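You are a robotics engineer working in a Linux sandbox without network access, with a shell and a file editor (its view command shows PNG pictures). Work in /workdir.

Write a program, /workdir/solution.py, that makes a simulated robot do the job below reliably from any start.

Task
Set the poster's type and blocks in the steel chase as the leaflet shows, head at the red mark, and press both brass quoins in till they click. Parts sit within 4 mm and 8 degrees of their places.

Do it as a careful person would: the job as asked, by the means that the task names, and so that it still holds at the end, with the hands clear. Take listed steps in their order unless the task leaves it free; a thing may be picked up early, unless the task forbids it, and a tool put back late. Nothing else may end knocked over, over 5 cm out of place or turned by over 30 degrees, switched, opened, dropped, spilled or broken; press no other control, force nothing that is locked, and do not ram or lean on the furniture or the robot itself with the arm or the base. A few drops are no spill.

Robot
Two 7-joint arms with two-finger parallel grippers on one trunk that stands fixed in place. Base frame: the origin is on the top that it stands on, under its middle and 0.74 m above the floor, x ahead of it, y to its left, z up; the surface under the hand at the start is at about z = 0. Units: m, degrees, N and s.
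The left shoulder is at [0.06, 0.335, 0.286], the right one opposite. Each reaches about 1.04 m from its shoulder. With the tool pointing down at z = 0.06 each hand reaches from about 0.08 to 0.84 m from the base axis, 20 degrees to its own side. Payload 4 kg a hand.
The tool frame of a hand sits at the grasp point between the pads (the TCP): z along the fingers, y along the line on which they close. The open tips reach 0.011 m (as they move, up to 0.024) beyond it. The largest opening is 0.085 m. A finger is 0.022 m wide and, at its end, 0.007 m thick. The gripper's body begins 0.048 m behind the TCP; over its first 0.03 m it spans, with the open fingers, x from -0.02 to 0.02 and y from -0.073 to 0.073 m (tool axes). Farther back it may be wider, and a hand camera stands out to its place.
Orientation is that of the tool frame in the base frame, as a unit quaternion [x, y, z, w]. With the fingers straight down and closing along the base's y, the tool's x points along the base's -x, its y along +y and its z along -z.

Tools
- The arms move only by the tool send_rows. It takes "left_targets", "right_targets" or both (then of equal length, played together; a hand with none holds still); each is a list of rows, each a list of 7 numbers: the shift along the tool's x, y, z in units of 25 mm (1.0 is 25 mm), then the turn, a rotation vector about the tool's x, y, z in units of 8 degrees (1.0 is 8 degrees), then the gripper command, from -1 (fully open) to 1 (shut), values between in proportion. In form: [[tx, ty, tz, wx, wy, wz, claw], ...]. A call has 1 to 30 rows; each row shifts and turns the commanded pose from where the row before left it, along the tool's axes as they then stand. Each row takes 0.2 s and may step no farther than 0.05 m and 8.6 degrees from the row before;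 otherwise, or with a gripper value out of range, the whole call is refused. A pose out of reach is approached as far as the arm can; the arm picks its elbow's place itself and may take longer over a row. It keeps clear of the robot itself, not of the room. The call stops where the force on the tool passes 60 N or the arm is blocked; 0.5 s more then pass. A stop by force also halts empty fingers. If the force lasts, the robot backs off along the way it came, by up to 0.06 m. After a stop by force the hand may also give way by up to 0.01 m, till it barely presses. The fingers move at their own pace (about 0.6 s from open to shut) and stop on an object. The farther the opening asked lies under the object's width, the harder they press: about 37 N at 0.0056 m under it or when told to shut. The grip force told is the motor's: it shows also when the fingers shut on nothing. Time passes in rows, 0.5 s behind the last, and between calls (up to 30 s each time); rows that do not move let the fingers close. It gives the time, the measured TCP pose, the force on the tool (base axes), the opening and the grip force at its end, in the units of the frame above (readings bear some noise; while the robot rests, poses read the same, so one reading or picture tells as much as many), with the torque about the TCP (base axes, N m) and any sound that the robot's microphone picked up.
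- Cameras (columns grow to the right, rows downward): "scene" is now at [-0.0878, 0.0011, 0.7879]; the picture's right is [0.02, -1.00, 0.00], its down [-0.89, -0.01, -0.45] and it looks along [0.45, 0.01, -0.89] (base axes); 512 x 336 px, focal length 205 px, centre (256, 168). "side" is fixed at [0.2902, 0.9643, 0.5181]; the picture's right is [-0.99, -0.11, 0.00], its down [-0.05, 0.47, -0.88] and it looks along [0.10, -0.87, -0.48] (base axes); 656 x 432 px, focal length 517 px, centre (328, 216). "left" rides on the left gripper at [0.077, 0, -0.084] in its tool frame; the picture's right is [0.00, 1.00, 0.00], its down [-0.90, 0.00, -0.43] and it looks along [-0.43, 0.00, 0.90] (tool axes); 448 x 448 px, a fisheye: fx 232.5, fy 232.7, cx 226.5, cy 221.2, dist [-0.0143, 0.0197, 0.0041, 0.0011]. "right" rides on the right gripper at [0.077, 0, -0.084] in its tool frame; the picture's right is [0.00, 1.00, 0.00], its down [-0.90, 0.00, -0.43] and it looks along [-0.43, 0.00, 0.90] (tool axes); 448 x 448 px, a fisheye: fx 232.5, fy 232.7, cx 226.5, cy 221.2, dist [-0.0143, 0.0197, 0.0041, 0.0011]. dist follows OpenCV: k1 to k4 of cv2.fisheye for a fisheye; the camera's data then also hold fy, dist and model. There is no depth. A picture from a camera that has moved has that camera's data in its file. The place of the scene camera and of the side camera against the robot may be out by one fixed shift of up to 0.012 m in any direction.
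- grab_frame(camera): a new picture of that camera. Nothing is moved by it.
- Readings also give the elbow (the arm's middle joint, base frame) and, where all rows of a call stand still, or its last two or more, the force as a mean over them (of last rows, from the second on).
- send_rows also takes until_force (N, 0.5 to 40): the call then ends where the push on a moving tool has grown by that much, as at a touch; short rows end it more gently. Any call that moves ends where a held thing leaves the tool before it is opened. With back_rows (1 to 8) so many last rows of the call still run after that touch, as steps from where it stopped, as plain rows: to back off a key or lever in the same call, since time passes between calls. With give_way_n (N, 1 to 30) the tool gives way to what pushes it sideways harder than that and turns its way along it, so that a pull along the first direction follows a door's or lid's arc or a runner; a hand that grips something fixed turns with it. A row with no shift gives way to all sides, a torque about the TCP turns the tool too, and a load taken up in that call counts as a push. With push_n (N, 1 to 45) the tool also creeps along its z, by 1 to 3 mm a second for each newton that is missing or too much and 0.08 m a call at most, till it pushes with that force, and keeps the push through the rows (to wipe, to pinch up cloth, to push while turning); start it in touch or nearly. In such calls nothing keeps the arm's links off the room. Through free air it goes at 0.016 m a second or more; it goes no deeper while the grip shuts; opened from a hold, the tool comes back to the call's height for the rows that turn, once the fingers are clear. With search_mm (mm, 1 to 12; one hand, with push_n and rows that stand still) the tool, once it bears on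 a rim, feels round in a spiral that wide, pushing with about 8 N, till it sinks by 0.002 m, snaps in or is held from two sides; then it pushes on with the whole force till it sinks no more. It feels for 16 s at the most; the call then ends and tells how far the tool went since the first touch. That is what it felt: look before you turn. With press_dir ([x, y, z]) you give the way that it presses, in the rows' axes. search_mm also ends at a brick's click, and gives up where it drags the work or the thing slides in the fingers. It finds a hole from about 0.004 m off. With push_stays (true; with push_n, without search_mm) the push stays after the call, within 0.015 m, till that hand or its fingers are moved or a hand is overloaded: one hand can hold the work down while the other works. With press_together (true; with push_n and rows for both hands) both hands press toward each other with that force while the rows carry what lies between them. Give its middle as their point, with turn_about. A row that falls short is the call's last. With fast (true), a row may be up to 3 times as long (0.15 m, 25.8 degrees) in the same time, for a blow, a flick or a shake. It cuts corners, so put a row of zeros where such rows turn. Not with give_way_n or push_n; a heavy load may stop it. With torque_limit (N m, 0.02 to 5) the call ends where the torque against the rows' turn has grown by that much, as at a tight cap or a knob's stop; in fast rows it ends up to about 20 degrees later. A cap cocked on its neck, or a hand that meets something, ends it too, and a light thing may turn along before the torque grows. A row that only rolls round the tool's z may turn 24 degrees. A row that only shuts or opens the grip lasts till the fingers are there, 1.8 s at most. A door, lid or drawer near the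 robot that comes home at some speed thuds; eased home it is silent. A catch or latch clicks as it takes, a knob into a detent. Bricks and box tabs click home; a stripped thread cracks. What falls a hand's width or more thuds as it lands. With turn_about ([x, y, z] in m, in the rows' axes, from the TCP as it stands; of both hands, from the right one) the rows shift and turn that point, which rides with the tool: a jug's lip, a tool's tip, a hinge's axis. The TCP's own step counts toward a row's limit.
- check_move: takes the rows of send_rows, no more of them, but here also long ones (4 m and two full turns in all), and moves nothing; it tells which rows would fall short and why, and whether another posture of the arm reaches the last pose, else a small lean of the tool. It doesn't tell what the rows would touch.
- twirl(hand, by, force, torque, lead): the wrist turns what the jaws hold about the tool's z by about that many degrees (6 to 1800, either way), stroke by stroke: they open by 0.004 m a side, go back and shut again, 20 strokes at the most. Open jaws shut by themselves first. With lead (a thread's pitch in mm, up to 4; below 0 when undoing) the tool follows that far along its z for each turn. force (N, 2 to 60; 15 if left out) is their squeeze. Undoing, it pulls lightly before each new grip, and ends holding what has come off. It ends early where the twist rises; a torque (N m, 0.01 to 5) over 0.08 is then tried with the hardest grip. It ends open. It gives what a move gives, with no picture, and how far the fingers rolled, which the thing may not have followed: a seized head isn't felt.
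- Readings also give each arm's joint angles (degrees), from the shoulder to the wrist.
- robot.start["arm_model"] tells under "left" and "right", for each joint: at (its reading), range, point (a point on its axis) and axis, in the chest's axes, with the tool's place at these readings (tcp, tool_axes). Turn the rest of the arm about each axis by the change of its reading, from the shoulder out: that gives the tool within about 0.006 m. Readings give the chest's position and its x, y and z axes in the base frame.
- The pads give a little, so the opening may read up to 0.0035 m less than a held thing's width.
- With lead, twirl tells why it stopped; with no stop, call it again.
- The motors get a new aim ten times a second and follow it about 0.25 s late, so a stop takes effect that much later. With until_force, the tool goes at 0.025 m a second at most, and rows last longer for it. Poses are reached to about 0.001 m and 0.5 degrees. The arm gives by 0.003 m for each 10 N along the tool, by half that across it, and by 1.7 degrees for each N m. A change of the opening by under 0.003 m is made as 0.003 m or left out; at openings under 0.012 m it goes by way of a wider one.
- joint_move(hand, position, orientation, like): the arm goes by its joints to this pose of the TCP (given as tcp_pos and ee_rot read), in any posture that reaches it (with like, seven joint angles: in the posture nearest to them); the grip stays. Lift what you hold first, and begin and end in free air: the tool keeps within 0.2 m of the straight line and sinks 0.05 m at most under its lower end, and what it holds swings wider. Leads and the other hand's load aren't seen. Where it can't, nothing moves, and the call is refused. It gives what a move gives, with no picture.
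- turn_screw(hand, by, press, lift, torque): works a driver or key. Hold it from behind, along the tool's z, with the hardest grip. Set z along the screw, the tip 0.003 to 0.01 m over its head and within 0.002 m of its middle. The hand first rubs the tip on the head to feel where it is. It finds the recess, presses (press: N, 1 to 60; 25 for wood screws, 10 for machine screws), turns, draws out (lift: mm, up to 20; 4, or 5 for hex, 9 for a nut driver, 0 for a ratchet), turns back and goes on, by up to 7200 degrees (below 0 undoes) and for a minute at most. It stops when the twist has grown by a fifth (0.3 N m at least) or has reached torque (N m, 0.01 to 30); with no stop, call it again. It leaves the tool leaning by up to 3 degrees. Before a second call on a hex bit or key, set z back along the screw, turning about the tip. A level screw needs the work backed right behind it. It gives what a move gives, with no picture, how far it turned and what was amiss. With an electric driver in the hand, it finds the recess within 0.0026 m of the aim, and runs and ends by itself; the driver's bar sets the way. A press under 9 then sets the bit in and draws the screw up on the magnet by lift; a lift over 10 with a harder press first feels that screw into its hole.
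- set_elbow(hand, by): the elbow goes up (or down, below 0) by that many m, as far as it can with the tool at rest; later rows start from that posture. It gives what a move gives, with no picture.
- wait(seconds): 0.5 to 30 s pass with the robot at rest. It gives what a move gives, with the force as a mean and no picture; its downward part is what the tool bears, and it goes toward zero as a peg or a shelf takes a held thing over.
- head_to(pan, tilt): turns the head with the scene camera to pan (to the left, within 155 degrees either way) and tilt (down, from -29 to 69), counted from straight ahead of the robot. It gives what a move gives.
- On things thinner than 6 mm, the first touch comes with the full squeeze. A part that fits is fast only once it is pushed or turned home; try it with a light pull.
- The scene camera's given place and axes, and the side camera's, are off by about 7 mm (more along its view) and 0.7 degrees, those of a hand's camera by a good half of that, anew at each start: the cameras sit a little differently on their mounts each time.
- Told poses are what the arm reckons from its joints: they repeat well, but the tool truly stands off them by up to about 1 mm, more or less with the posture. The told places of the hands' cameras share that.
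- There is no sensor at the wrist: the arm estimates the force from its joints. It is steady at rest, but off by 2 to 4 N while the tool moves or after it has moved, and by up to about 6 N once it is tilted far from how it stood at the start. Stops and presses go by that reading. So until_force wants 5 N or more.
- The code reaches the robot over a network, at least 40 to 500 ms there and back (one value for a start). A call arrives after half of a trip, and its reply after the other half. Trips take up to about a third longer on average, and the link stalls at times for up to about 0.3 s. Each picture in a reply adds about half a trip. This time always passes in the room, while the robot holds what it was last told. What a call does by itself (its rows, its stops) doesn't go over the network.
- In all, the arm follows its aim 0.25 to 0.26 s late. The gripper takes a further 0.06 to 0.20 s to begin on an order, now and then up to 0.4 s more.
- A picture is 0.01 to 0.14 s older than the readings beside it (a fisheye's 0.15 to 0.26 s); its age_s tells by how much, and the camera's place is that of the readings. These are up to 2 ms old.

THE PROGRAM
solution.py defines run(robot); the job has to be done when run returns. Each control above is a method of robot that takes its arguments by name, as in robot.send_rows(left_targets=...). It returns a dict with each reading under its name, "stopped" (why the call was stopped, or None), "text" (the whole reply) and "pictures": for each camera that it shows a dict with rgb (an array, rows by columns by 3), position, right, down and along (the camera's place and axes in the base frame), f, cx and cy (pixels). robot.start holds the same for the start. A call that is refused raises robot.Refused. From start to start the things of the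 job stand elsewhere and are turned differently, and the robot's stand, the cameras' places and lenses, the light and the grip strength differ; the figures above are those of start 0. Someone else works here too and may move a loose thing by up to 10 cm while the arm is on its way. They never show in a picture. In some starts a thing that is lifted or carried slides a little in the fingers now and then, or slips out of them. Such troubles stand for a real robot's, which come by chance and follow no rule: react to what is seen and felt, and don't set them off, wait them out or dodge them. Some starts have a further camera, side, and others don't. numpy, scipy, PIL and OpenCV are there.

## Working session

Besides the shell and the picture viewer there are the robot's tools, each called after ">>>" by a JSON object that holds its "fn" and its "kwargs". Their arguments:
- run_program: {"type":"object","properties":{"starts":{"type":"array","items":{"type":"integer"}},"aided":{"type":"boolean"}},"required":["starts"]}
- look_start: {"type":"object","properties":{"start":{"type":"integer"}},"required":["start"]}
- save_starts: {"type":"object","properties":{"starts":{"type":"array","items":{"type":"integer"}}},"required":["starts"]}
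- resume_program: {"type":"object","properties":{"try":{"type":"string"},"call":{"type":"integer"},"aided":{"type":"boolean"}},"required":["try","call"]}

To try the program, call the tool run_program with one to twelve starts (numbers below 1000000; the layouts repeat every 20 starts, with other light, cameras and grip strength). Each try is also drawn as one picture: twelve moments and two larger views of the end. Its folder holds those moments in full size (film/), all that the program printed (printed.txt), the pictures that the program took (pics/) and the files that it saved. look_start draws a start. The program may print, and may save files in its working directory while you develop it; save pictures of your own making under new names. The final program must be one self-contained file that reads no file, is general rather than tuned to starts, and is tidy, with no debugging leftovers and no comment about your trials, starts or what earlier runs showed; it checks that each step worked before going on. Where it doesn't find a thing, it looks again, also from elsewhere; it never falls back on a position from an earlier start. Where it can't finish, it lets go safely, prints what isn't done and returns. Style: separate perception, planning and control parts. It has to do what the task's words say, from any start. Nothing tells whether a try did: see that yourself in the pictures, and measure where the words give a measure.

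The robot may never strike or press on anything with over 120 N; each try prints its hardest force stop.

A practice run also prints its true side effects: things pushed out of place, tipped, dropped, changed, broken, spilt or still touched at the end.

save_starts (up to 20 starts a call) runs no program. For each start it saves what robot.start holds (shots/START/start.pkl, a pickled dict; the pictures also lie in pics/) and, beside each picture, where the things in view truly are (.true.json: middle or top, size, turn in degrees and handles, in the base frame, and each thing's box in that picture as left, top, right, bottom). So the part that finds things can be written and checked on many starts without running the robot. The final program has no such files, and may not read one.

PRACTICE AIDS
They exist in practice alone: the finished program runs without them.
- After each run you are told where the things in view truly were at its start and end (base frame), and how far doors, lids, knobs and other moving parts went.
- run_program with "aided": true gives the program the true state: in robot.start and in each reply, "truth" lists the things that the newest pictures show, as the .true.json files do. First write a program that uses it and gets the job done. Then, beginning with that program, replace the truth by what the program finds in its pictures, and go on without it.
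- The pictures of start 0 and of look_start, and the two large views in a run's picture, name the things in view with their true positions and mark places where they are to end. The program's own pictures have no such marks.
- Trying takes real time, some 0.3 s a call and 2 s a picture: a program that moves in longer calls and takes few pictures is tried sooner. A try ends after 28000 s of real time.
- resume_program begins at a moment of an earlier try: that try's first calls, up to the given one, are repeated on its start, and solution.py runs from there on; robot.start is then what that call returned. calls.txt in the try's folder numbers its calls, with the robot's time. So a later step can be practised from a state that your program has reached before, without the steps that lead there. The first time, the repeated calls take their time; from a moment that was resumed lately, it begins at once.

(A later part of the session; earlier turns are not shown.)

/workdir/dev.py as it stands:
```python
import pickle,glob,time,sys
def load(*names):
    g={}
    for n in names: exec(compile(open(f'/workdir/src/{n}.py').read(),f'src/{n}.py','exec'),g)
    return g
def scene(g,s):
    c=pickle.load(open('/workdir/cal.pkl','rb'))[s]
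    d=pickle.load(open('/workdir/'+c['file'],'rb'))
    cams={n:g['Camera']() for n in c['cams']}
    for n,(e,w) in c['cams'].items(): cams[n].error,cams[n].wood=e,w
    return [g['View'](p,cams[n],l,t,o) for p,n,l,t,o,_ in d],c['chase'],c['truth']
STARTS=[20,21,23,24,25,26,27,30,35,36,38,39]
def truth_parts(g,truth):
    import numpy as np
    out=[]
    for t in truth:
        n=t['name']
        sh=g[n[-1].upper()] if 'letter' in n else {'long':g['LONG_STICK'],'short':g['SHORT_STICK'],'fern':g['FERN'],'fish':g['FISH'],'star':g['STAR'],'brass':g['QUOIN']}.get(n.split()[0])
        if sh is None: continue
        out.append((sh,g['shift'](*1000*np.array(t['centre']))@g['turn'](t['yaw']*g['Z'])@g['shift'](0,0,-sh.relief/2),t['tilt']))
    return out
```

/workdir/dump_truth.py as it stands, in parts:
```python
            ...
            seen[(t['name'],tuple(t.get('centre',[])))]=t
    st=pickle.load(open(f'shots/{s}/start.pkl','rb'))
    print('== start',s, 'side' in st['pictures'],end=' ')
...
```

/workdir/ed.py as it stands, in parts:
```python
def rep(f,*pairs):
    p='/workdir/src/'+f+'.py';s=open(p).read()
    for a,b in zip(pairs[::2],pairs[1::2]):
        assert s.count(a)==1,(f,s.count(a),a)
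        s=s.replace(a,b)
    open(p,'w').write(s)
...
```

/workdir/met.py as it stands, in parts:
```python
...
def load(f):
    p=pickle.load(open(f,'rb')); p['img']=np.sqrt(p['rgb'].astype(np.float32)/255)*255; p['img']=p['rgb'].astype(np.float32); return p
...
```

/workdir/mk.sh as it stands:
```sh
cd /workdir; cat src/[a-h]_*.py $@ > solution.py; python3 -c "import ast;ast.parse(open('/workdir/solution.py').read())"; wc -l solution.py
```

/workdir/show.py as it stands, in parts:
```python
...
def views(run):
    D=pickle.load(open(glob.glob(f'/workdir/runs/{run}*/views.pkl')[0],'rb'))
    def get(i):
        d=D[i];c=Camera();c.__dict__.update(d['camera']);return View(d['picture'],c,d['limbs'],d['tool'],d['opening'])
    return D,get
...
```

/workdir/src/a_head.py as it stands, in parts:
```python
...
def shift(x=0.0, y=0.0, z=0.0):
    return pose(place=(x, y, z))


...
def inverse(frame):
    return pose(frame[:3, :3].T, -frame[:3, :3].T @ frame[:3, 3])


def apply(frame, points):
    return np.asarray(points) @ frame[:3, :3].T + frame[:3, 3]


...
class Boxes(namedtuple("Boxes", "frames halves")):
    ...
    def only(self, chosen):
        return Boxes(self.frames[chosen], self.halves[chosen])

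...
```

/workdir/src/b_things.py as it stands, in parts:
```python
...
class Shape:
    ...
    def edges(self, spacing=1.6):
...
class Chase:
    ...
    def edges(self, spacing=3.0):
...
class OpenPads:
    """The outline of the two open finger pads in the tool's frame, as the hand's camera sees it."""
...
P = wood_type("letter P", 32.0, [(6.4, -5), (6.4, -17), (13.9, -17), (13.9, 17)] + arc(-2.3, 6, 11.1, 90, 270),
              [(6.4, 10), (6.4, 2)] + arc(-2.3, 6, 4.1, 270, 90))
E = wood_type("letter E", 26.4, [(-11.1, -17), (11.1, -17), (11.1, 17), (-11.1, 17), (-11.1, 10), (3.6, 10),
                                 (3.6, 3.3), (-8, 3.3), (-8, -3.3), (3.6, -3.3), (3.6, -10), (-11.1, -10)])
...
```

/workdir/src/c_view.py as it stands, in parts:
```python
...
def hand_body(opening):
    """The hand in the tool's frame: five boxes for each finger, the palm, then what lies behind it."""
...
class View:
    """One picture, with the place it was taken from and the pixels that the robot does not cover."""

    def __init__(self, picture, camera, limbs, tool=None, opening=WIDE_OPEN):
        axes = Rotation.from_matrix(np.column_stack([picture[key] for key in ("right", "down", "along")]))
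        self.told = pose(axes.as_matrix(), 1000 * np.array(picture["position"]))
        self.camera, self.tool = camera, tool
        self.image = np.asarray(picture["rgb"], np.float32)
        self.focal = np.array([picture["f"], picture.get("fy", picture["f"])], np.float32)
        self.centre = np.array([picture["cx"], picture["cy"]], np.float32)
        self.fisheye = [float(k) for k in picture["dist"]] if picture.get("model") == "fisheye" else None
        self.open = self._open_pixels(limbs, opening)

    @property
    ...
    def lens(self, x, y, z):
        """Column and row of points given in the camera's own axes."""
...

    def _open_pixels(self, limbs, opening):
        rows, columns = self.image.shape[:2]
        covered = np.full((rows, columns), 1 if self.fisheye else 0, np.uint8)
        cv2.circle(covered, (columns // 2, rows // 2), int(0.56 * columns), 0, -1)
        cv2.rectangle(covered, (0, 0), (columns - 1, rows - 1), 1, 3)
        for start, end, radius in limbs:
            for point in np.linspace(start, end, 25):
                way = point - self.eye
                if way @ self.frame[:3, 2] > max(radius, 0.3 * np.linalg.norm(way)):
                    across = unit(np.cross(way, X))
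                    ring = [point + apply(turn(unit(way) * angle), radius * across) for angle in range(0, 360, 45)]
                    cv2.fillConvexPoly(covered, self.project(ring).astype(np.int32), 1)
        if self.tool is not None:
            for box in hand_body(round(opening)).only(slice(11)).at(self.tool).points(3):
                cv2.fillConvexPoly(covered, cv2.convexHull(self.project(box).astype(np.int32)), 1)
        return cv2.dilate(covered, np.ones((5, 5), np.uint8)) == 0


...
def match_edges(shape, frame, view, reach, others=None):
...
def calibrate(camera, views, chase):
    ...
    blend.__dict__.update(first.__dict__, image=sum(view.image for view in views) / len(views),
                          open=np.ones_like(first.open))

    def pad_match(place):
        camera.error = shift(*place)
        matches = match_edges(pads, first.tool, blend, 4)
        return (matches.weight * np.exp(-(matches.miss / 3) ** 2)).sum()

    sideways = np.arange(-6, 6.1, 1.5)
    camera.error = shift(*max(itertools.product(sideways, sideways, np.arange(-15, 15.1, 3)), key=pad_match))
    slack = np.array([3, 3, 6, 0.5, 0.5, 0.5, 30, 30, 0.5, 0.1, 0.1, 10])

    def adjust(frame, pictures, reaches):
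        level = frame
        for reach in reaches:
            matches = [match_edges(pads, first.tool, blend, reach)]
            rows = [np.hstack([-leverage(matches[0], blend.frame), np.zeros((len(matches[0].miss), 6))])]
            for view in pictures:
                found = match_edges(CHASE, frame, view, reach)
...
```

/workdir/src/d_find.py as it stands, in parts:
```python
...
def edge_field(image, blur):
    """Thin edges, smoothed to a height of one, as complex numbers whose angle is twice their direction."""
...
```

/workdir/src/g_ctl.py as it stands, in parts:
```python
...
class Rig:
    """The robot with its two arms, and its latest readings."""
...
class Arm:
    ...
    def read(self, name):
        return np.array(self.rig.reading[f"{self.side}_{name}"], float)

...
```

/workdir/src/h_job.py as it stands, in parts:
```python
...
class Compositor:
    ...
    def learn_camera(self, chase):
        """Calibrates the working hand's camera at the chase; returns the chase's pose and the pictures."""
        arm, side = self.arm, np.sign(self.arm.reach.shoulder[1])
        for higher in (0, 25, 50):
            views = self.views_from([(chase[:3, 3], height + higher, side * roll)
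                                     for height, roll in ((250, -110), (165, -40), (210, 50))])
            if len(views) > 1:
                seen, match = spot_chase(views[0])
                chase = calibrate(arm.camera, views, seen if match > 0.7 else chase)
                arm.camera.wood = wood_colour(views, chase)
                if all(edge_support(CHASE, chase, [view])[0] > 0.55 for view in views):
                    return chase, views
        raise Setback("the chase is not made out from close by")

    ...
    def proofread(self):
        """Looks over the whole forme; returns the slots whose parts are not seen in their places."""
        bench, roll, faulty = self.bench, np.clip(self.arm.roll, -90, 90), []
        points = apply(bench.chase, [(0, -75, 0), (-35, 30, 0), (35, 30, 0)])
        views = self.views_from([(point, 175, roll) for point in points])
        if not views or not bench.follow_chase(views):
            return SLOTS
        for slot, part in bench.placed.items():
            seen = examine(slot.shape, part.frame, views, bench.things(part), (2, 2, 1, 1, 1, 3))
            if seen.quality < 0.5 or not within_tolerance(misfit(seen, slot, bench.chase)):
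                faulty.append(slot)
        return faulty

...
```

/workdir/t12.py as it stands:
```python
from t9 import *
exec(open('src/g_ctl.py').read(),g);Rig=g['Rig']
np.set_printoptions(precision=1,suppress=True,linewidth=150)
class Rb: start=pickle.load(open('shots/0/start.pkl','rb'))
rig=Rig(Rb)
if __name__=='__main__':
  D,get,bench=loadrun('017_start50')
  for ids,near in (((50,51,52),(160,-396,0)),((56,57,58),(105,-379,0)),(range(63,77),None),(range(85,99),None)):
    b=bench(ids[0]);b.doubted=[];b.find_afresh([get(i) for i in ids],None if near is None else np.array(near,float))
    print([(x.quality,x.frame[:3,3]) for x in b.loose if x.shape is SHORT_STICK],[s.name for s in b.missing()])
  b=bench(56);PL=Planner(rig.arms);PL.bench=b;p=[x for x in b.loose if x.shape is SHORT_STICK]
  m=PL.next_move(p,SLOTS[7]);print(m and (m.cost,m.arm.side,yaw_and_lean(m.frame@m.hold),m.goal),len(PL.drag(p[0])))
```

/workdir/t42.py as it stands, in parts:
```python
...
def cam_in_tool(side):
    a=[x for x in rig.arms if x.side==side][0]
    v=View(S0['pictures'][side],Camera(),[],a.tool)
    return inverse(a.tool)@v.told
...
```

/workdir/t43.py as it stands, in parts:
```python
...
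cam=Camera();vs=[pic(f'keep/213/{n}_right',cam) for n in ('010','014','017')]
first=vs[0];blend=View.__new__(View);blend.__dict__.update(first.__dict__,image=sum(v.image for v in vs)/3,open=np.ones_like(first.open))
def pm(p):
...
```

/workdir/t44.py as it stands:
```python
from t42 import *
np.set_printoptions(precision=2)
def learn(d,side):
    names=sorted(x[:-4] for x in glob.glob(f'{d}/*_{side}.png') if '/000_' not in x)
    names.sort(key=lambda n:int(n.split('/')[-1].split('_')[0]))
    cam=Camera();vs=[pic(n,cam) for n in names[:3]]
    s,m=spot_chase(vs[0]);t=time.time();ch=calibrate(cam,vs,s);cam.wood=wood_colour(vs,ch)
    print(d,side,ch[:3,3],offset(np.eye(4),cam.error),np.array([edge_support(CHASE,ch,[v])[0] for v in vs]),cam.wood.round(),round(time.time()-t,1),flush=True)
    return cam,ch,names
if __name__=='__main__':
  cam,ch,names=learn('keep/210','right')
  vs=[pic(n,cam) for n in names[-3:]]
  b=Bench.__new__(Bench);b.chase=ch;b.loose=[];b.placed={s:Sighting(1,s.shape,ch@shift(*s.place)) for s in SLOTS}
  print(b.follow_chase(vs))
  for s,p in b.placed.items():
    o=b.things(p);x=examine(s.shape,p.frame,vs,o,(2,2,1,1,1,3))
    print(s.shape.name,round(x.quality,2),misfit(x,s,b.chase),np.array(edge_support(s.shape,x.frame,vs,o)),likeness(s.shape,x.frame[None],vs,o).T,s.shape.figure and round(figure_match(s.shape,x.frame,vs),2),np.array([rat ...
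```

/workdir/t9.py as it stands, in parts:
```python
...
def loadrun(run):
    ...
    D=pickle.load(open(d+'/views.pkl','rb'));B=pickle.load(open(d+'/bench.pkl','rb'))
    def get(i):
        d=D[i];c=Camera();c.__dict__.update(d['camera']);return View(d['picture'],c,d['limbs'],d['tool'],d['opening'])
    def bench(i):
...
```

```bash
cd /workdir && cat ed.py; cat src/z_dev.py; nproc; free -g | head -2; du -sh runs shots; df -h /workdir | tail -1
```

```text
def rep(f,*pairs):
    p='/workdir/src/'+f+'.py';s=open(p).read()
    for a,b in zip(pairs[::2],pairs[1::2]):
        assert s.count(a)==1,(f,s.count(a),a)
        s=s.replace(a,b)
    open(p,'w').write(s)
def between(f,a,b,new):
    p='/workdir/src/'+f+'.py';s=open(p).read()
    assert s.count(a)==1,(f,s.count(a),a)
    i=s.index(a);j=s.index(b,i+len(a)) if b else len(s)
    open(p,'w').write(s[:i]+new+s[j:])


# DEV
import resource, sys, time, pickle, traceback
_LOG = open('log.txt', 'w', buffering=1); _VIEWS = []; _C = []
def _p(*a): print(f"{_C[0].rig.reading['clock']:.0f}" if _C else '', *a, file=_LOG)
def _r(a, n=1): return np.round(np.asarray(a, float), n).tolist()
def _wrap(owner, name, show):
    f = owner[name] if isinstance(owner, dict) else getattr(owner, name)
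    def g(*a, **k):
        r = f(*a, **k); show(r, *a, **k); return r
    owner.__setitem__(name, g) if isinstance(owner, dict) else setattr(owner, name, g)
def _pre(owner, name, show):
    f = getattr(owner, name)
    def g(*a, **k):
        show(*a, **k); return f(*a, **k)
    setattr(owner, name, g)
_N = [0]
def _call(r, rig, control, **k):
    _N[0] += 1
    if r.get('stopped') or r.get('heard'): _p('  #', _N[0], control, (r.get('stopped') or '')[:120], 'HEARD '+str(r['heard']) if r.get('heard') else '')
    if control == 'set_elbow': _p('  elbow', round(k['by'], 3))
    if control == 'check_move' and 'fall short' in r['text']: _p('  check', r['text'][:130].replace('\n', ' '))
_wrap(Rig, 'call', _call)
def _state():
    b = _C[0].bench if _C else None
    return b and dict(chase=b.chase, loose=[(x.quality, x.shape.name, x.frame) for x in b.loose], placed=[(SLOTS.index(s), x.quality, x.shape.name, x.frame) for s, x in b.placed.items()],
                      arm=_C[0].arm.side, pushed={SLOTS.index(s): n for s, n in _C[0].pushed.items()})
def _view(r, v, picture, camera, limbs, tool=None, opening=85):
    _VIEWS.append(dict(picture=dict(picture), limbs=limbs, tool=tool, opening=opening, camera=camera.__dict__, call=_N[0], state=_state(), truth=_C[0].rig.reading.get('truth')))
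_wrap(View, '__init__', _view)
_wrap(Compositor, '__init__', lambda r, c, robot: _C.append(c))
_wrap(globals(), 'find_parts', lambda r, w, *a: _p('find v', len(_VIEWS) - 1, len(r), 'of', len(w), [(x.shape.name, round(float(x.quality), 2), _r(x.frame[:3, 3], 0), _r(x.frame[2, 2])) for x in sorted(r, key=lambda x: x.quality)[:3]]))
_Q = [0]
_wrap(globals(), 'examine', lambda r, *a: _Q.append(round(float(r.quality), 2)))
_wrap(globals(), 'find_in_hand', lambda r, s, h, v: _p('  inhand v', len(_VIEWS) - 1, 'LOST' if r is None else (_r(edge_support(s, v.tool @ inverse(r), [v])[0], 2), _r(offset(inverse(h), inverse(r))))))
_wrap(Bench, 'recheck', lambda r, b, p, v: _p('  recheck' if len(v) == 1 else '  inspect', 'v', len(_VIEWS) - 1, p.shape.name, (round(float(r.quality), 2), _r(offset(p.frame, r.frame))) if r else ('LOST', _Q[-2:])))
_wrap(Bench, 'follow_chase', lambda r, b, v, *a, **k: _p('  chase', _r(b.chase[:3, 3]), _r(heading(b.chase[:3, 0]), 2), _r(edge_support(CHASE, b.chase, v, b.things())[0], 2), '' if r else 'LOST'))
_wrap(Compositor, 'learn_camera', lambda r, c, ch: _p('cal', _r(r[0][:3, 3]), _r(offset(np.eye(4), c.arm.camera.error)), [_r(edge_support(CHASE, r[0], [v])[0], 2) for v in r[1]]))
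_pre(Compositor, 'pick', lambda c, m: _p('PICK #', _N[0], m.part.shape.name, m.arm.side, 'cost', _r(m.cost), 'at', _r(m.frame[:3, 3], 0), 'lean', _r(np.linalg.norm(yaw_and_lean(m.frame @ m.hold)[1]), 0), 'roll', _r(m.arm.roll, 0), 'goal', m.goal is not None and _r(m.goal[:3, 3], 0)))
_wrap(Compositor, 'pick', lambda r, c, m: _p('  width', _r(c.arm.opening - m.width), 'err', _r(offset(m.frame @ m.hold, c.arm.tool))))
_wrap(Arm, 'creep', lambda r, a, cs, *x, **k: _p('  creep', _r(offset(cs[-1], a.tool)[:3]), 'F', _r(a.read('force'), 0)))
_wrap(Arm, 'press', lambda r, a, f, *x: _p('  press', f, _r(a.tool[:3, 3]), 'F', _r(a.read('force'), 0), a.rig.clicked))
_wrap(Compositor, 'enter', lambda r, c, m, s, rel, t: r or _p('CAUGHT #', _N[0], s.shape.name, _r(rel)))
_wrap(Planner, 'release_point', lambda r, p, s, *a: r or _p('NOROOM', s.shape.name))
_wrap(Planner, 'pushes', lambda r, p, x, s: r or _p('NOPUSH', s.shape.name))
_wrap(Arm, 'untwist', lambda r, a: _p('UNTWIST #', _N[0], _r(a.read('joint angles'), 0), _r(a.reach.posture(a.rest), 0)))
_pre(Compositor, 'drag_clear', lambda c, p: _p('DRAG #', _N[0], p.shape.name))
_pre(Compositor, 'search_everywhere', lambda c: _p('EVERYWHERE #', _N[0], [s.name for s in c.bench.missing()]))
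Setback.__init__ = lambda s, reason: _p('SETBACK #', _N[0], reason[:90])
_pre(Compositor, 'push_home', lambda c, s: _p('  push', c.pushed[s], 'from', _r(misfit(c.bench.placed[s], s, c.bench.chase))))
_wrap(Compositor, 'advance', lambda r, c, s: c.is_done(s) and _p('SEATED #', _N[0], s.shape.name, _r(misfit(c.bench.placed[s], s, c.bench.chase)), 'steps', c.efforts[s], 'cpu', round(time.process_time()), 'MB', resource.getrusage(0).ru_maxrss // 1024))
def _proof(c, f=Compositor.proofread):
    global examine
    e, L = examine, []
    def ex(*a):
        r = e(*a); L.append(r); return r
    examine = ex
    r = f(c); examine = e
    _p('PROOF', len(r), [(x.shape.name[-6:], round(float(x.quality), 2), _r(misfit(x, s, c.bench.chase))) for x, s in zip(L, c.bench.placed)])
    return r
Compositor.proofread = _proof
_wrap(Planner, 'rerouted', lambda r, p, m, h, s: _p('REROUTED #', _N[0], _r(r.cost), _r(r.goal[:3, 3], 0)))
_run = run
def run(robot):
    try: _run(robot)
    except Exception: traceback.print_exc(file=_LOG); traceback.print_exc()
    finally:
        pickle.dump(_VIEWS, open('views.pkl', 'wb'))
        c = _C[0]
        if c.bench:
            b = c.bench
            pickle.dump(dict(cams={a.side: a.camera.__dict__ for a in c.rig.arms}, board=b.board, board_half=b.board_half, fixtures=tuple(b.fixtures), explained=np.packbits(b.explained)), open('bench.pkl', 'wb'))
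2
               total        used        free      shared  buff/cache   available
Mem:               3           0           3           0           0           3
460M	runs
148M	shots
/dev/vda        252G  2.2G   80G   3% /
```

```bash
cd /workdir && python3 - <<'E'
from ed import *
rep('c_view',
'''    sideways = np.arange(-6, 6.1, 1.5)
    camera.error = shift(*max(itertools.product(sideways, sideways, np.arange(-15, 15.1, 3)), key=pad_match))
''','''    sideways = np.arange(-12, 12.1, 1.5)
    camera.error = shift(*max(itertools.product(sideways, sideways, 2 * sideways), key=pad_match))
''',
'''        self.camera, self.tool = camera, tool
''','''        self.camera, self.limbs, self.tool, self.opening = camera, limbs, tool, opening
''',
'''        self.open = self._open_pixels(limbs, opening)
''','',
'''    def _open_pixels(self, limbs, opening):
''','''    @functools.cached_property
    def open(self):
        """The pixels that the robot does not cover."""
''',
'in limbs:','in self.limbs:',
'hand_body(round(opening)).only(slice(11))','hand_body(round(self.opening)).only(slice(11))',
'"""One picture, with the place it was taken from and the pixels that the robot does not cover."""','"""One picture, with the place it was taken from and how the robot then stood."""',
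'open=np.ones_like(first.open))','open=np.ones(first.image.shape[:2], bool))')
E
python3 --version
cat > t45.py <<'E'
from t44 import *
for d in sorted(glob.glob(sys.argv[1])):
    for side in ('right','left'):
        if len(glob.glob(f'{d}/*_{side}.png'))>3: learn(d,side)
E
python3 t45.py 'runs/035*/pics'
```

```text
Python 3.13.15
runs/035_start207/pics right [ 384.98 -137.11   10.75] [-0.14 -3.98 -0.9  -0.1  -0.14  0.1 ] [1. 1. 1.] [223. 184. 124.] 11.5
runs/035_start207/pics left [ 384.57 -137.15   10.01] [ 1.06 -4.81 -3.81  0.35 -0.36 -0.45] [1.   1.   0.98] [256. 207. 136.] 11.5
runs/035_start208/pics right [369.47  80.     9.77] [-2.74 -3.51  9.18  0.2   0.39  0.44] [1.   1.   0.98] [183. 150. 103.] 11.3
runs/035_start208/pics left [369.89  80.59  10.13] [-2.18  2.22  2.34 -0.24  0.11  0.12] [1. 1. 1.] [166. 137.  91.] 11.8
runs/035_start209/pics right [370.02  79.6   10.27] [-0.76  2.65 -1.14  0.32  0.16 -0.58] [0.99 1.   0.98] [186. 152. 103.] 11.8
runs/035_start209/pics left [370.49  80.52  10.31] [-2.29 -1.52 -7.29  0.18  0.02 -0.45] [0.99 1.   0.99] [177. 142.  95.] 11.9
runs/035_start210/pics right [320.41 -70.69  10.37] [-6.13 -1.68  1.36  0.31  0.46 -0.29] [0.99 1.   0.99] [274. 234. 167.] 12.1
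runs/035_start210/pics left [319.91 -70.11   9.82] [-0.64  3.52 -2.81 -0.7   0.46 -0.17] [1. 1. 1.] [264. 208. 140.] 12.0
runs/035_start211/pics right [ 368.99 -119.97   10.84] [ 3.77 -1.34  8.38  0.5  -0.37  0.02] [0.99 1.   1.  ] [189. 160. 110.] 11.2
runs/035_start211/pics left [ 370.23 -119.91    9.92] [ 3.75 -0.72 -7.21 -0.13 -0.04 -0.32] [0.99 1.   0.98] [211. 168. 112.] 11.4
runs/035_start212/pics right [320.43 -69.72  10.72] [ 3.43 -3.24  1.66  0.03 -0.31  0.42] [1. 1. 1.] [210. 174. 122.] 11.8
runs/035_start212/pics left [320.62 -70.7   10.6 ] [-0.44 -1.05  1.25  0.34  0.2  -0.39] [1.   0.99 0.99] [234. 177. 115.] 11.3
runs/035_start213/pics right [369.85  30.49  10.76] [ 6.99 -2.12 -6.27 -0.03  0.23 -0.25] [1. 1. 1.] [216. 177. 124.] 11.1
```

```bash
cd /workdir && cat > t46.py <<'E'
# camera offsets, exposure and blur from saved starts
from t12 import *
import os
np.set_printoptions(precision=1)
R=pickle.load(open('screen.pkl','rb')) if os.path.exists('screen.pkl') else {}
for s in sorted(int(x.split('/')[1]) for x in glob.glob('shots/*/start.pkl')):
  if s in R: continue
  class Q: start=pickle.load(open(f'shots/{s}/start.pkl','rb'))
  r=Rig(Q);R[s]=[]
  for a in r.arms:
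    v=View(Q.start['pictures'][a.side],a.camera,[],a.tool);v.open=np.ones((448,448),bool)
    e=OpenPads.edges();sw=np.arange(-13.5,13.6,1.5);P=np.array(list(itertools.product(sw,sw,2*sw)))
    loc=apply(inverse(v.told)@v.tool,np.stack([e.points,e.points+e.along]))
    c,w=v.lens(*np.moveaxis(loc[None]-P[:,None,None],-1,0));course=c[:,1]-c[:,0]-1j*(w[:,1]-w[:,0])
    sc=(edge_field(v.image,2.0)[np.clip(w[:,0].round(),0,447).astype(int),np.clip(c[:,0].round(),0,447).astype(int)]*course**2/abs(course)**2).real.mean(1)
    def pm(p):
        a.camera.error=shift(*p);m=match_edges(OpenPads,v.tool,v,4);return (m.weight*np.exp(-(m.miss/3)**2)).mean()
    best=max(P[np.argsort(-sc)[:60]],key=pm);q=pm(best)
    im=v.image;lg=np.log(im+1);woodish=(abs(lg[...,0]-lg[...,1]-.13)<.14)&(abs(lg[...,1]-lg[...,2]-.36)<.14)&(im[...,1]>60)
    R[s].append((best,q,np.percentile(im[woodish],65,axis=0)))
pickle.dump(R,open('screen.pkl','wb'))
A=[(s,i,*x) for s in R for i,x in enumerate(R[s])];E=np.array([x[2] for x in A]);print(len(A),E.mean(0),E.std(0),abs(E).max(0))
for name,key in (('side',lambda x:-abs(x[2][:2]).max()),('along',lambda x:-abs(x[2][2])),('match',lambda x:x[3]),('bright',lambda x:-x[4][1]),('dark',lambda x:x[4][1]),('blue',lambda x:x[4][1]/x[4][2]),('yellow',lambda x:-x[4][1]/x[4][2])):
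    print(name,*[f'{x[0]}{"LR"[x[1]]} {x[2] if name in ("side","along","match") else x[4].round()} {x[3]:.2f};' for x in sorted(A,key=key)[:5]])
E
python3 t46.py
```

```text
80 [ 1.  -0.8  0.3] [2.6 2.5 4.7] [ 9.  6. 15.]
side 12R [ 9.  -4.5  0. ] 0.93; 16L [ 9.  -4.5  0. ] 0.92; 17R [-3. -6.  0.] 0.96; 302R [-1.5 -6.   3. ] 0.96; 307L [ 3. -6. -3.] 0.98;
along 10L [  4.5  -1.5 -15. ] 0.91; 0R [ 1.5  0.  -9. ] 0.88; 3L [ 1.5  1.5 -9. ] 0.90; 4R [ 0. -3.  9.] 0.84; 12L [ 3.  -1.5  9. ] 0.88;
match 19L [ 0.  -4.5  3. ] 0.75; 314L [ 3. -3.  3.] 0.77; 1R [0.  1.5 0. ] 0.80; 300L [0. 0. 9.] 0.81; 11L [-1.5  0.  -3. ] 0.81;
bright 310R [255. 234. 170.] 0.93; 6R [254. 226. 163.] 0.95; 6L [248. 219. 157.] 0.89; 11L [245. 209. 147.] 0.81; 315R [242. 208. 148.] 0.91;
dark 18R [110. 108.  79.] 0.89; 17L [170. 138.  93.] 0.91; 9R [179. 141.  96.] 0.98; 19L [173. 143. 103.] 0.75; 307R [181. 144.  96.] 0.91;
blue 10R [198. 182. 141.] 0.92; 318L [212. 184. 140.] 0.91; 15R [228. 198. 150.] 0.89; 302L [185. 157. 118.] 0.90; 300R [228. 193. 145.] 0.90;
yellow 316R [250. 195. 127.] 0.95; 5R [227. 176. 115.] 0.95; 303L [194. 152. 100.] 0.86; 5L [211. 171. 113.] 0.89; 16L [179. 146.  97.] 0.92;
```

```bash
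cd /workdir && grep -h " cal " runs/*/log.txt | python3 -c "
import sys,re
v=sorted(min(eval(re.findall(r'\[[^\]]*\]',l)[-1])) for l in sys.stdin);print(len(v),v[:12])"
python3 - <<'E'
from ed import *
rep('c_view','np.arange(-12, 12.1, 1.5)','np.arange(-13.5, 13.6, 1.5)')
rep('h_job','[view])[0] > 0.55 for view in views','[view])[0] > 0.75 for view in views','seen.quality < 0.5 or','seen.quality < 0.4 or')
E
sh mk.sh src/z_dev.py; cat lg.sh
```

```text
142 [0.92, 0.92, 0.92, 0.92, 0.92, 0.93, 0.96, 0.97, 0.97, 0.97, 0.98, 0.98]
2175 solution.py
for d in /workdir/runs/$1*; do echo "== $(basename $d) $(grep -c SEATED $d/log.txt) seated, $(grep -c PICK $d/log.txt) picks: $(tail -2 $d/printed.txt | tr '\n' ' ' | cut -c1-150)"; grep -E "SETBACK|LOST|CAUGHT|NOROOM|NOPUSH|DRAG|EVERYWHERE|REROUTED|UNTWIST|blocked|PROOF [1-9]|Error|check |push [1-9]|thud" $d/log.txt | grep -v "recheck.*(0\|recheck.*(1" | cut -c1-${3:-110} | head -${2:-12}; done
```

>>> {"fn": "run_program", "kwargs": {"starts": [12,16,213,310,204,6]}}

```text
start 12: the program ran to its end; ended at 943 s after 622 calls; force stops 0; side effects: none; picture: runs/037_start12/film.png
truly, at the start (base frame, m): steel chase middle [0.32, -0.07, 0.014], turned -90.0 degrees; wood letter p middle [0.358, 0.144, 0.018], turned 169.0 degrees; wood letter r middle [0.259, 0.146, 0.018], turned -157.0 degrees; wood letter i middle [0.186, 0.243, 0.018], turned 107.0 degrees; wood letter n middle [0.415, 0.155, 0.018], turned -97.0 degrees; wood letter t middle [0.465, 0.314, 0.018], turned 148.0 degrees; long spacing stick middle [0.43, -0.28, 0.013], turned -89.0 degrees; fern picture block middle [0.18, -0.222, 0.018], turned 90.0 degrees; short spacing stick middle [0.313, -0.384, 0.013], turned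 98.0 degrees; fish picture block middle [0.199, -0.428, 0.018], turned -127.0 degrees; long spacing stick middle [0.372, -0.28, 0.013], turned -92.0 degrees; star ornament middle [0.326, 0.301, 0.018], turned -101.0 degrees; wood letter s middle [0.093, 0.08, 0.012], turned -113.0 degrees; wood letter a middle [0.397, 0.062, 0.018], turned 179.0 degrees; wood letter l middle [0.32, 0.08, 0.018], turned -93.0 degrees; wood letter e middle [0.359, 0.225, 0.018], turned 171.0 degrees
truly, at the end (base frame, m): steel chase middle [0.32, -0.07, 0.014], turned -90.0 degrees; wood letter p middle [0.398, -0.132, 0.022], turned -90.0 degrees; wood letter r middle [0.398, -0.098, 0.022], turned -90.0 degrees; wood letter i middle [0.398, -0.071, 0.022], turned -90.0 degrees; wood letter n middle [0.398, -0.042, 0.022], turned -90.0 degrees; wood letter t middle [0.398, -0.006, 0.022], turned -90.0 degrees; long spacing stick middle [0.371, -0.069, 0.017], turned -90.0 degrees; fern picture block middle [0.337, -0.112, 0.022], turned -90.0 degrees; short spacing stick middle [0.337, -0.069, 0.017], turned 90.0 degrees; fish picture block middle [0.337, -0.025, 0.022], turned -90.0 degrees; long spacing stick middle [0.249, -0.07, 0.017], turned -90.0 degrees; star ornament middle [0.276, 0.0, 0.022], turned -90.0 degrees; wood letter s middle [0.276, -0.112, 0.022], turned -90.0 degrees; wood letter a middle [0.276, -0.08, 0.022], turned -90.0 degrees; wood letter l middle [0.276, -0.049, 0.022], turned -90.0 degrees; wood letter e middle [0.276, -0.024, 0.022], turned -90.0 degrees
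The forme is set and both quoins have clicked.

start 16: the program ran to its end; ended at 882 s after 596 calls; force stops 0; side effects: none; picture: runs/037_start16/film.png
truly, at the start (base frame, m): steel chase middle [0.37, -0.02, 0.014], turned -90.0 degrees; wood letter p middle [0.37, 0.205, 0.018], turned -84.0 degrees; wood letter r middle [0.172, 0.224, 0.012], turned -171.0 degrees; wood letter i middle [0.204, 0.308, 0.01], turned -175.0 degrees; wood letter n middle [0.431, 0.203, 0.018], turned -30.0 degrees; wood letter t middle [0.487, 0.338, 0.018], turned 126.0 degrees; long spacing stick middle [0.511, -0.165, 0.013], turned 88.0 degrees; fern picture block middle [0.24, -0.216, 0.018], turned -18.0 degrees; short spacing stick middle [0.383, -0.388, 0.013], turned -113.0 degrees; fish picture block middle [0.296, -0.348, 0.018], turned -38.0 degrees; long spacing stick middle [0.422, -0.23, 0.013], turned -92.0 degrees; star ornament middle [0.407, 0.339, 0.018], turned -125.0 degrees; wood letter s middle [0.166, 0.155, 0.012], turned -54.0 degrees; wood letter a middle [0.465, 0.13, 0.018], turned -86.0 degrees; wood letter l middle [0.387, 0.116, 0.018], turned -42.0 degrees; wood letter e middle [0.37, 0.28, 0.018], turned -99.0 degrees
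truly, at the end (base frame, m): steel chase middle [0.37, -0.019, 0.014], turned -90.0 degrees; wood letter p middle [0.449, -0.082, 0.022], turned -90.0 degrees; wood letter r middle [0.449, -0.048, 0.022], turned -90.0 degrees; wood letter i middle [0.449, -0.021, 0.022], turned 90.0 degrees; wood letter n middle [0.449, 0.008, 0.022], turned -90.0 degrees; wood letter t middle [0.449, 0.044, 0.022], turned -90.0 degrees; long spacing stick middle [0.422, -0.019, 0.017], turned 90.0 degrees; fern picture block middle [0.388, -0.063, 0.022], turned -90.0 degrees; short spacing stick middle [0.388, -0.018, 0.017], turned 90.0 degrees; fish picture block middle [0.388, 0.025, 0.022], turned -90.0 degrees; long spacing stick middle [0.299, -0.019, 0.017], turned -90.0 degrees; star ornament middle [0.326, -0.087, 0.022], turned 90.0 degrees; wood letter s middle [0.327, -0.062, 0.022], turned -90.0 degrees; wood letter a middle [0.327, -0.03, 0.022], turned -90.0 degrees; wood letter l middle [0.326, 0.001, 0.022], turned -90.0 degrees; wood letter e middle [0.327, 0.027, 0.022], turned -90.0 degrees
The forme is set and both quoins have clicked.

start 213: the program ran to its end; ended at 912 s after 607 calls; force stops 0; side effects: none; picture: runs/037_start213/film.png
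truly, at the start (base frame, m): steel chase middle [0.37, 0.03, 0.014], turned -90.0 degrees; wood letter p middle [0.37, 0.255, 0.018], turned -84.0 degrees; wood letter r middle [0.207, 0.201, 0.016], turned -41.0 degrees; wood letter i middle [0.293, 0.364, 0.018], turned -169.0 degrees; wood letter n middle [0.465, 0.255, 0.018], turned -97.0 degrees; wood letter t middle [0.443, 0.386, 0.018], turned 93.0 degrees; long spacing stick middle [0.491, -0.156, 0.013], turned 68.0 degrees; fern picture block middle [0.231, -0.158, 0.018], turned -134.0 degrees; short spacing stick middle [0.289, -0.403, 0.013], turned 19.0 degrees; fish picture block middle [0.222, -0.256, 0.018], turned 10.0 degrees; long spacing stick middle [0.422, -0.18, 0.013], turned -92.0 degrees; star ornament middle [0.539, 0.346, 0.012], turned -7.0 degrees; wood letter s middle [0.297, 0.165, 0.018], turned -166.0 degrees; wood letter a middle [0.465, 0.18, 0.018], turned -86.0 degrees; wood letter l middle [0.37, 0.18, 0.018], turned -93.0 degrees; wood letter e middle [0.37, 0.33, 0.018], turned -99.0 degrees
truly, at the end (base frame, m): steel chase middle [0.37, 0.03, 0.014], turned -90.0 degrees; wood letter p middle [0.448, -0.032, 0.022], turned -90.0 degrees; wood letter r middle [0.448, 0.002, 0.022], turned -90.0 degrees; wood letter i middle [0.449, 0.029, 0.022], turned 90.0 degrees; wood letter n middle [0.449, 0.058, 0.022], turned -90.0 degrees; wood letter t middle [0.449, 0.094, 0.022], turned -90.0 degrees; long spacing stick middle [0.422, 0.03, 0.017], turned 90.0 degrees; fern picture block middle [0.387, -0.013, 0.022], turned -90.0 degrees; short spacing stick middle [0.388, 0.031, 0.017], turned 90.0 degrees; fish picture block middle [0.388, 0.075, 0.022], turned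 -90.0 degrees; long spacing stick middle [0.299, 0.031, 0.017], turned -90.0 degrees; star ornament middle [0.327, 0.1, 0.022], turned -90.0 degrees; wood letter s middle [0.326, -0.012, 0.022], turned -90.0 degrees; wood letter a middle [0.326, 0.02, 0.022], turned -90.0 degrees; wood letter l middle [0.326, 0.051, 0.022], turned -90.0 degrees; wood letter e middle [0.326, 0.076, 0.022], turned -90.0 degrees
Trying the letter R again: stopped in row 10 (right hand): the held thing left the tool
The forme is set and both quoins have clicked.

start 310: the program ran to its end; ended at 1004 s after 601 calls; force stops 0; side effects: none; picture: runs/037_start310/film.png
truly, at the start (base frame, m): steel chase middle [0.32, -0.07, 0.014], turned -90.0 degrees; wood letter p middle [0.32, 0.155, 0.018], turned -84.0 degrees; wood letter r middle [0.251, 0.176, 0.018], turned 111.0 degrees; wood letter i middle [0.297, 0.281, 0.018], turned -135.0 degrees; wood letter n middle [0.415, 0.155, 0.018], turned -97.0 degrees; wood letter t middle [0.426, 0.339, 0.018], turned -130.0 degrees; long spacing stick middle [0.43, -0.28, 0.013], turned -89.0 degrees; fern picture block middle [0.202, -0.219, 0.018], turned -115.0 degrees; short spacing stick middle [0.16, -0.396, 0.011], turned -40.0 degrees; fish picture block middle [0.251, -0.363, 0.018], turned -119.0 degrees; long spacing stick middle [0.372, -0.28, 0.013], turned -92.0 degrees; star ornament middle [0.365, 0.298, 0.018], turned -158.0 degrees; wood letter s middle [0.138, 0.088, 0.012], turned 95.0 degrees; wood letter a middle [0.415, 0.08, 0.018], turned -86.0 degrees; wood letter l middle [0.343, 0.093, 0.018], turned -36.0 degrees; wood letter e middle [0.367, 0.233, 0.018], turned -38.0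 degrees
truly, at the end (base frame, m): steel chase middle [0.32, -0.07, 0.014], turned -90.0 degrees; wood letter p middle [0.399, -0.132, 0.022], turned -90.0 degrees; wood letter r middle [0.399, -0.098, 0.022], turned -90.0 degrees; wood letter i middle [0.399, -0.071, 0.022], turned -90.0 degrees; wood letter n middle [0.399, -0.042, 0.022], turned -90.0 degrees; wood letter t middle [0.399, -0.006, 0.022], turned -90.0 degrees; long spacing stick middle [0.372, -0.069, 0.017], turned -90.0 degrees; fern picture block middle [0.338, -0.113, 0.022], turned -90.0 degrees; short spacing stick middle [0.338, -0.069, 0.017], turned -90.0 degrees; fish picture block middle [0.338, -0.025, 0.022], turned -90.0 degrees; long spacing stick middle [0.249, -0.07, 0.017], turned -90.0 degrees; star ornament middle [0.276, -0.137, 0.022], turned -90.0 degrees; wood letter s middle [0.276, -0.112, 0.022], turned 90.0 degrees; wood letter a middle [0.277, -0.08, 0.022], turned -90.0 degrees; wood letter l middle [0.276, -0.049, 0.022], turned -90.0 degrees; wood letter e middle [0.276, -0.024, 0.022], turned -90.0 degrees
Trying the short stick again: stopped in row 7 (right hand): the held thing left the tool
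The forme is set and both quoins have clicked.

start 204: the program ran to its end; ended at 1268 s after 721 calls; force stops 0; side effects: none; picture: runs/037_start204/film.png
truly, at the start (base frame, m): steel chase middle [0.32, 0.03, 0.014], turned -90.0 degrees; wood letter p middle [0.363, 0.225, 0.018], turned -179.0 degrees; wood letter r middle [0.202, 0.297, 0.018], turned 3.0 degrees; wood letter i middle [0.203, 0.353, 0.018], turned -52.0 degrees; wood letter n middle [0.415, 0.255, 0.018], turned -97.0 degrees; wood letter t middle [0.525, 0.44, 0.012], turned 42.0 degrees; long spacing stick middle [0.43, -0.18, 0.013], turned -89.0 degrees; fern picture block middle [0.184, -0.147, 0.018], turned 13.0 degrees; short spacing stick middle [0.462, -0.293, 0.013], turned 179.0 degrees; fish picture block middle [0.202, -0.276, 0.018], turned 131.0 degrees; long spacing stick middle [0.375, -0.164, 0.013], turned 104.0 degrees; star ornament middle [0.434, 0.476, 0.017], turned 24.0 degrees; wood letter s middle [0.225, 0.18, 0.018], turned -83.0 degrees; wood letter a middle [0.453, 0.196, 0.018], turned 102.0 degrees; wood letter l middle [0.31, 0.202, 0.018], turned 22.0 degrees; wood letter e middle [0.336, 0.364, 0.018], turned 84.0 degrees
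truly, at the end (base frame, m): steel chase middle [0.32, 0.03, 0.014], turned -90.0 degrees; wood letter p middle [0.398, -0.032, 0.022], turned -90.0 degrees; wood letter r middle [0.398, 0.001, 0.022], turned -90.0 degrees; wood letter i middle [0.398, 0.028, 0.022], turned -90.0 degrees; wood letter n middle [0.398, 0.057, 0.022], turned -90.0 degrees; wood letter t middle [0.398, 0.094, 0.022], turned -90.0 degrees; long spacing stick middle [0.371, 0.029, 0.017], turned -90.0 degrees; fern picture block middle [0.337, -0.013, 0.022], turned -90.0 degrees; short spacing stick middle [0.337, 0.031, 0.017], turned 90.0 degrees; fish picture block middle [0.337, 0.074, 0.022], turned -90.0 degrees; long spacing stick middle [0.248, 0.03, 0.017], turned 90.0 degrees; star ornament middle [0.276, 0.1, 0.022], turned -90.0 degrees; wood letter s middle [0.276, -0.013, 0.022], turned -90.0 degrees; wood letter a middle [0.275, 0.019, 0.022], turned -90.0 degrees; wood letter l middle [0.275, 0.05, 0.022], turned -90.0 degrees; wood letter e middle [0.275, 0.076, 0.022], turned -90.0 degrees
Stopped: the quoin would not go in
Not seen in place: quoin

start 6: the program ran to its end; ended at 956 s after 587 calls; force stops 0; side effects: none; picture: runs/037_start6/film.png
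truly, at the start (base frame, m): steel chase middle [0.37, -0.02, 0.014], turned -90.0 degrees; wood letter p middle [0.382, 0.193, 0.018], turned 11.0 degrees; wood letter r middle [0.248, 0.193, 0.018], turned 170.0 degrees; wood letter i middle [0.183, 0.353, 0.012], turned -11.0 degrees; wood letter n middle [0.465, 0.205, 0.018], turned -97.0 degrees; wood letter t middle [0.482, 0.425, 0.017], turned -145.0 degrees; long spacing stick middle [0.48, -0.23, 0.013], turned -89.0 degrees; fern picture block middle [0.243, -0.187, 0.018], turned -14.0 degrees; short spacing stick middle [0.532, -0.287, 0.011], turned -52.0 degrees; fish picture block middle [0.236, -0.286, 0.018], turned 54.0 degrees; long spacing stick middle [0.422, -0.23, 0.013], turned -92.0 degrees; star ornament middle [0.401, 0.406, 0.018], turned 61.0 degrees; wood letter s middle [0.307, 0.136, 0.018], turned -106.0 degrees; wood letter a middle [0.465, 0.13, 0.018], turned -86.0 degrees; wood letter l middle [0.37, 0.13, 0.018], turned -93.0 degrees; wood letter e middle [0.384, 0.296, 0.018], turned 125.0 degrees
truly, at the end (base frame, m): steel chase middle [0.37, -0.02, 0.014], turned -90.0 degrees; wood letter p middle [0.448, -0.083, 0.022], turned -90.0 degrees; wood letter r middle [0.448, -0.048, 0.022], turned -90.0 degrees; wood letter i middle [0.449, -0.021, 0.022], turned -90.0 degrees; wood letter n middle [0.449, 0.008, 0.022], turned -90.0 degrees; wood letter t middle [0.449, 0.044, 0.022], turned -90.0 degrees; long spacing stick middle [0.422, -0.019, 0.017], turned -90.0 degrees; fern picture block middle [0.387, -0.062, 0.022], turned -90.0 degrees; short spacing stick middle [0.388, -0.019, 0.017], turned -90.0 degrees; fish picture block middle [0.388, 0.025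, 0.022], turned -90.0 degrees; long spacing stick middle [0.299, -0.019, 0.017], turned -90.0 degrees; star ornament middle [0.327, 0.05, 0.022], turned -90.0 degrees; wood letter s middle [0.326, -0.062, 0.022], turned -90.0 degrees; wood letter a middle [0.327, -0.03, 0.022], turned -90.0 degrees; wood letter l middle [0.327, 0.001, 0.022], turned -90.0 degrees; wood letter e middle [0.326, 0.026, 0.022], turned -90.0 degrees
The forme is set and both quoins have clicked.
```

```bash
cd /workdir && rm -rf keep/210; ls -la runs/037_start204/views.pkl; python3 - <<'E'
import pickle,glob,cv2,os
# keep the logged views under the size that survives a restart
for f in glob.glob('runs/*/views.pkl'):
    if os.path.getsize(f)>38e6:
        D=pickle.load(open(f,'rb'))
        for d in D:
            p=d['picture']
            if p['rgb'].ndim==3: p['rgb']=cv2.imencode('.webp',p['rgb'],[cv2.IMWRITE_WEBP_QUALITY,101])[1].ravel()
        pickle.dump(D,open(f,'wb'));print(f,os.path.getsize(f)//1000000)
s=open('t9.py').read()
s=s.replace("    def get(i):\n","    for x in D:\n        if x['picture']['rgb'].ndim<3: x['picture']['rgb']=cv2.imdecode(x['picture']['rgb'],1)\n    def get(i):\n",1);open('t9.py','w').write(s)
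E
n=$(grep -n "SEATED.*long stick" runs/037_start204/log.txt | tail -1 | cut -d: -f1); head -4 runs/037_start204/log.txt | cut -c1-220; tail -n +$n runs/037_start204/log.txt | grep -v "creep\|elbow\|  chase" | cut -c1-150
```

```text
-rw-r--r-- 1 agent agent 88722772 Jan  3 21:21 runs/037_start204/views.pkl
runs/037_start310/views.pkl 24
runs/037_start16/views.pkl 20
runs/037_start204/views.pkl 26
runs/037_start6/views.pkl 20
runs/037_start12/views.pkl 20
runs/037_start213/views.pkl 21
14 UNTWIST # 3 [-45.0, 3.0, -9.0, 97.0, 0.0, 80.0, -84.0] [-35.0, 3.0, 0.0, 97.0, 0.0, 80.0, -85.0]
35 cal [319.2, 29.5, 9.6] [-0.6, -3.6, -8.0, 0.3, -0.3, -0.3] [0.99, 1.0, 0.99]
99   elbow 0.051
103 cal [319.8, 31.0, 9.9] [-0.9, 0.6, 3.3, 0.1, 0.1, 0.3] [1.0, 1.0, 1.0]
1063 SEATED # 580 long stick [1.0, -1.1, -0.3, 0.4, -0.1, 0.2] steps 3 cpu 94 MB 434
1082   recheck v 111 quoin (0.97, [1.1, -0.1, -0.9, -0.0, -1.2, -0.0])
1082 PICK # 587 quoin left cost 101.6 at [458.0, -355.0, 13.0] lean 30.0 roll -14.0 goal [407.0, 290.0, 15.0]
1088   width 0.3 err [0.7, -0.6, -0.2, -0.1, 0.2, 0.0]
1094   inhand v 112 (0.99, [0.1, -5.8, 0.2, -0.7, -0.1, -0.0])
1108   recheck v 113 quoin (0.91, [-0.5, -0.2, -1.5, 0.1, -1.6, 0.1])
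1108 PICK # 600 quoin left cost 37.6 at [407.0, 291.0, 15.0] lean 45.0 roll 102.0 goal [407.0, 232.0, 14.0]
1117   width 0.0 err [0.0, 0.1, -0.1, 0.2, 0.1, -0.0]
1122   inhand v 114 (0.97, [-0.4, 0.1, -0.7, 3.5, -0.0, -0.0])
1133   recheck v 115 quoin (0.9, [-0.3, 0.9, -0.1, 0.1, -0.3, 0.2])
1133 PICK # 614 quoin left cost 7.4 at [407.0, 232.0, 13.0] lean 0.0 roll 19.0 goal False
1139   width -0.1 err [-0.1, 0.7, 0.6, 0.2, -0.1, 0.0]
1143   inhand v 116 (0.79, [0.1, 0.1, -0.3, -0.0, -1.9, 0.0])
1152   # 623 send_rows  HEARD snap
1154   press 32 [231.0, 72.8, 51.0] F [3.0, 3.0, 1.0] True
1157 SEATED # 626 quoin [-1.0, -0.7, -0.0, 0.0, 0.0, -0.1] steps 3 cpu 97 MB 434
1162 DRAG # 629 quoin
1165 DRAG # 632 quoin
1168 DRAG # 635 quoin
1171 DRAG # 638 quoin
1174 DRAG # 641 quoin
1178 DRAG # 644 quoin
1181 DRAG # 647 quoin
1184 DRAG # 650 quoin
1188 DRAG # 653 quoin
1191 DRAG # 656 quoin
1194 DRAG # 659 quoin
1197 DRAG # 662 quoin
1200 DRAG # 665 quoin
1204 DRAG # 668 quoin
1207 DRAG # 671 quoin
1210 DRAG # 674 quoin
1214 DRAG # 677 quoin
1217 DRAG # 680 quoin
1220 DRAG # 683 quoin
1223 DRAG # 686 quoin
1227 DRAG # 689 quoin
1230 DRAG # 692 quoin
1233 DRAG # 695 quoin
1237 DRAG # 698 quoin
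1240 DRAG # 701 quoin
1243 DRAG # 704 quoin
1246 DRAG # 707 quoin
1249 DRAG # 710 quoin
1253 DRAG # 713 quoin
1256 SETBACK # 716 the quoin would not go in
```

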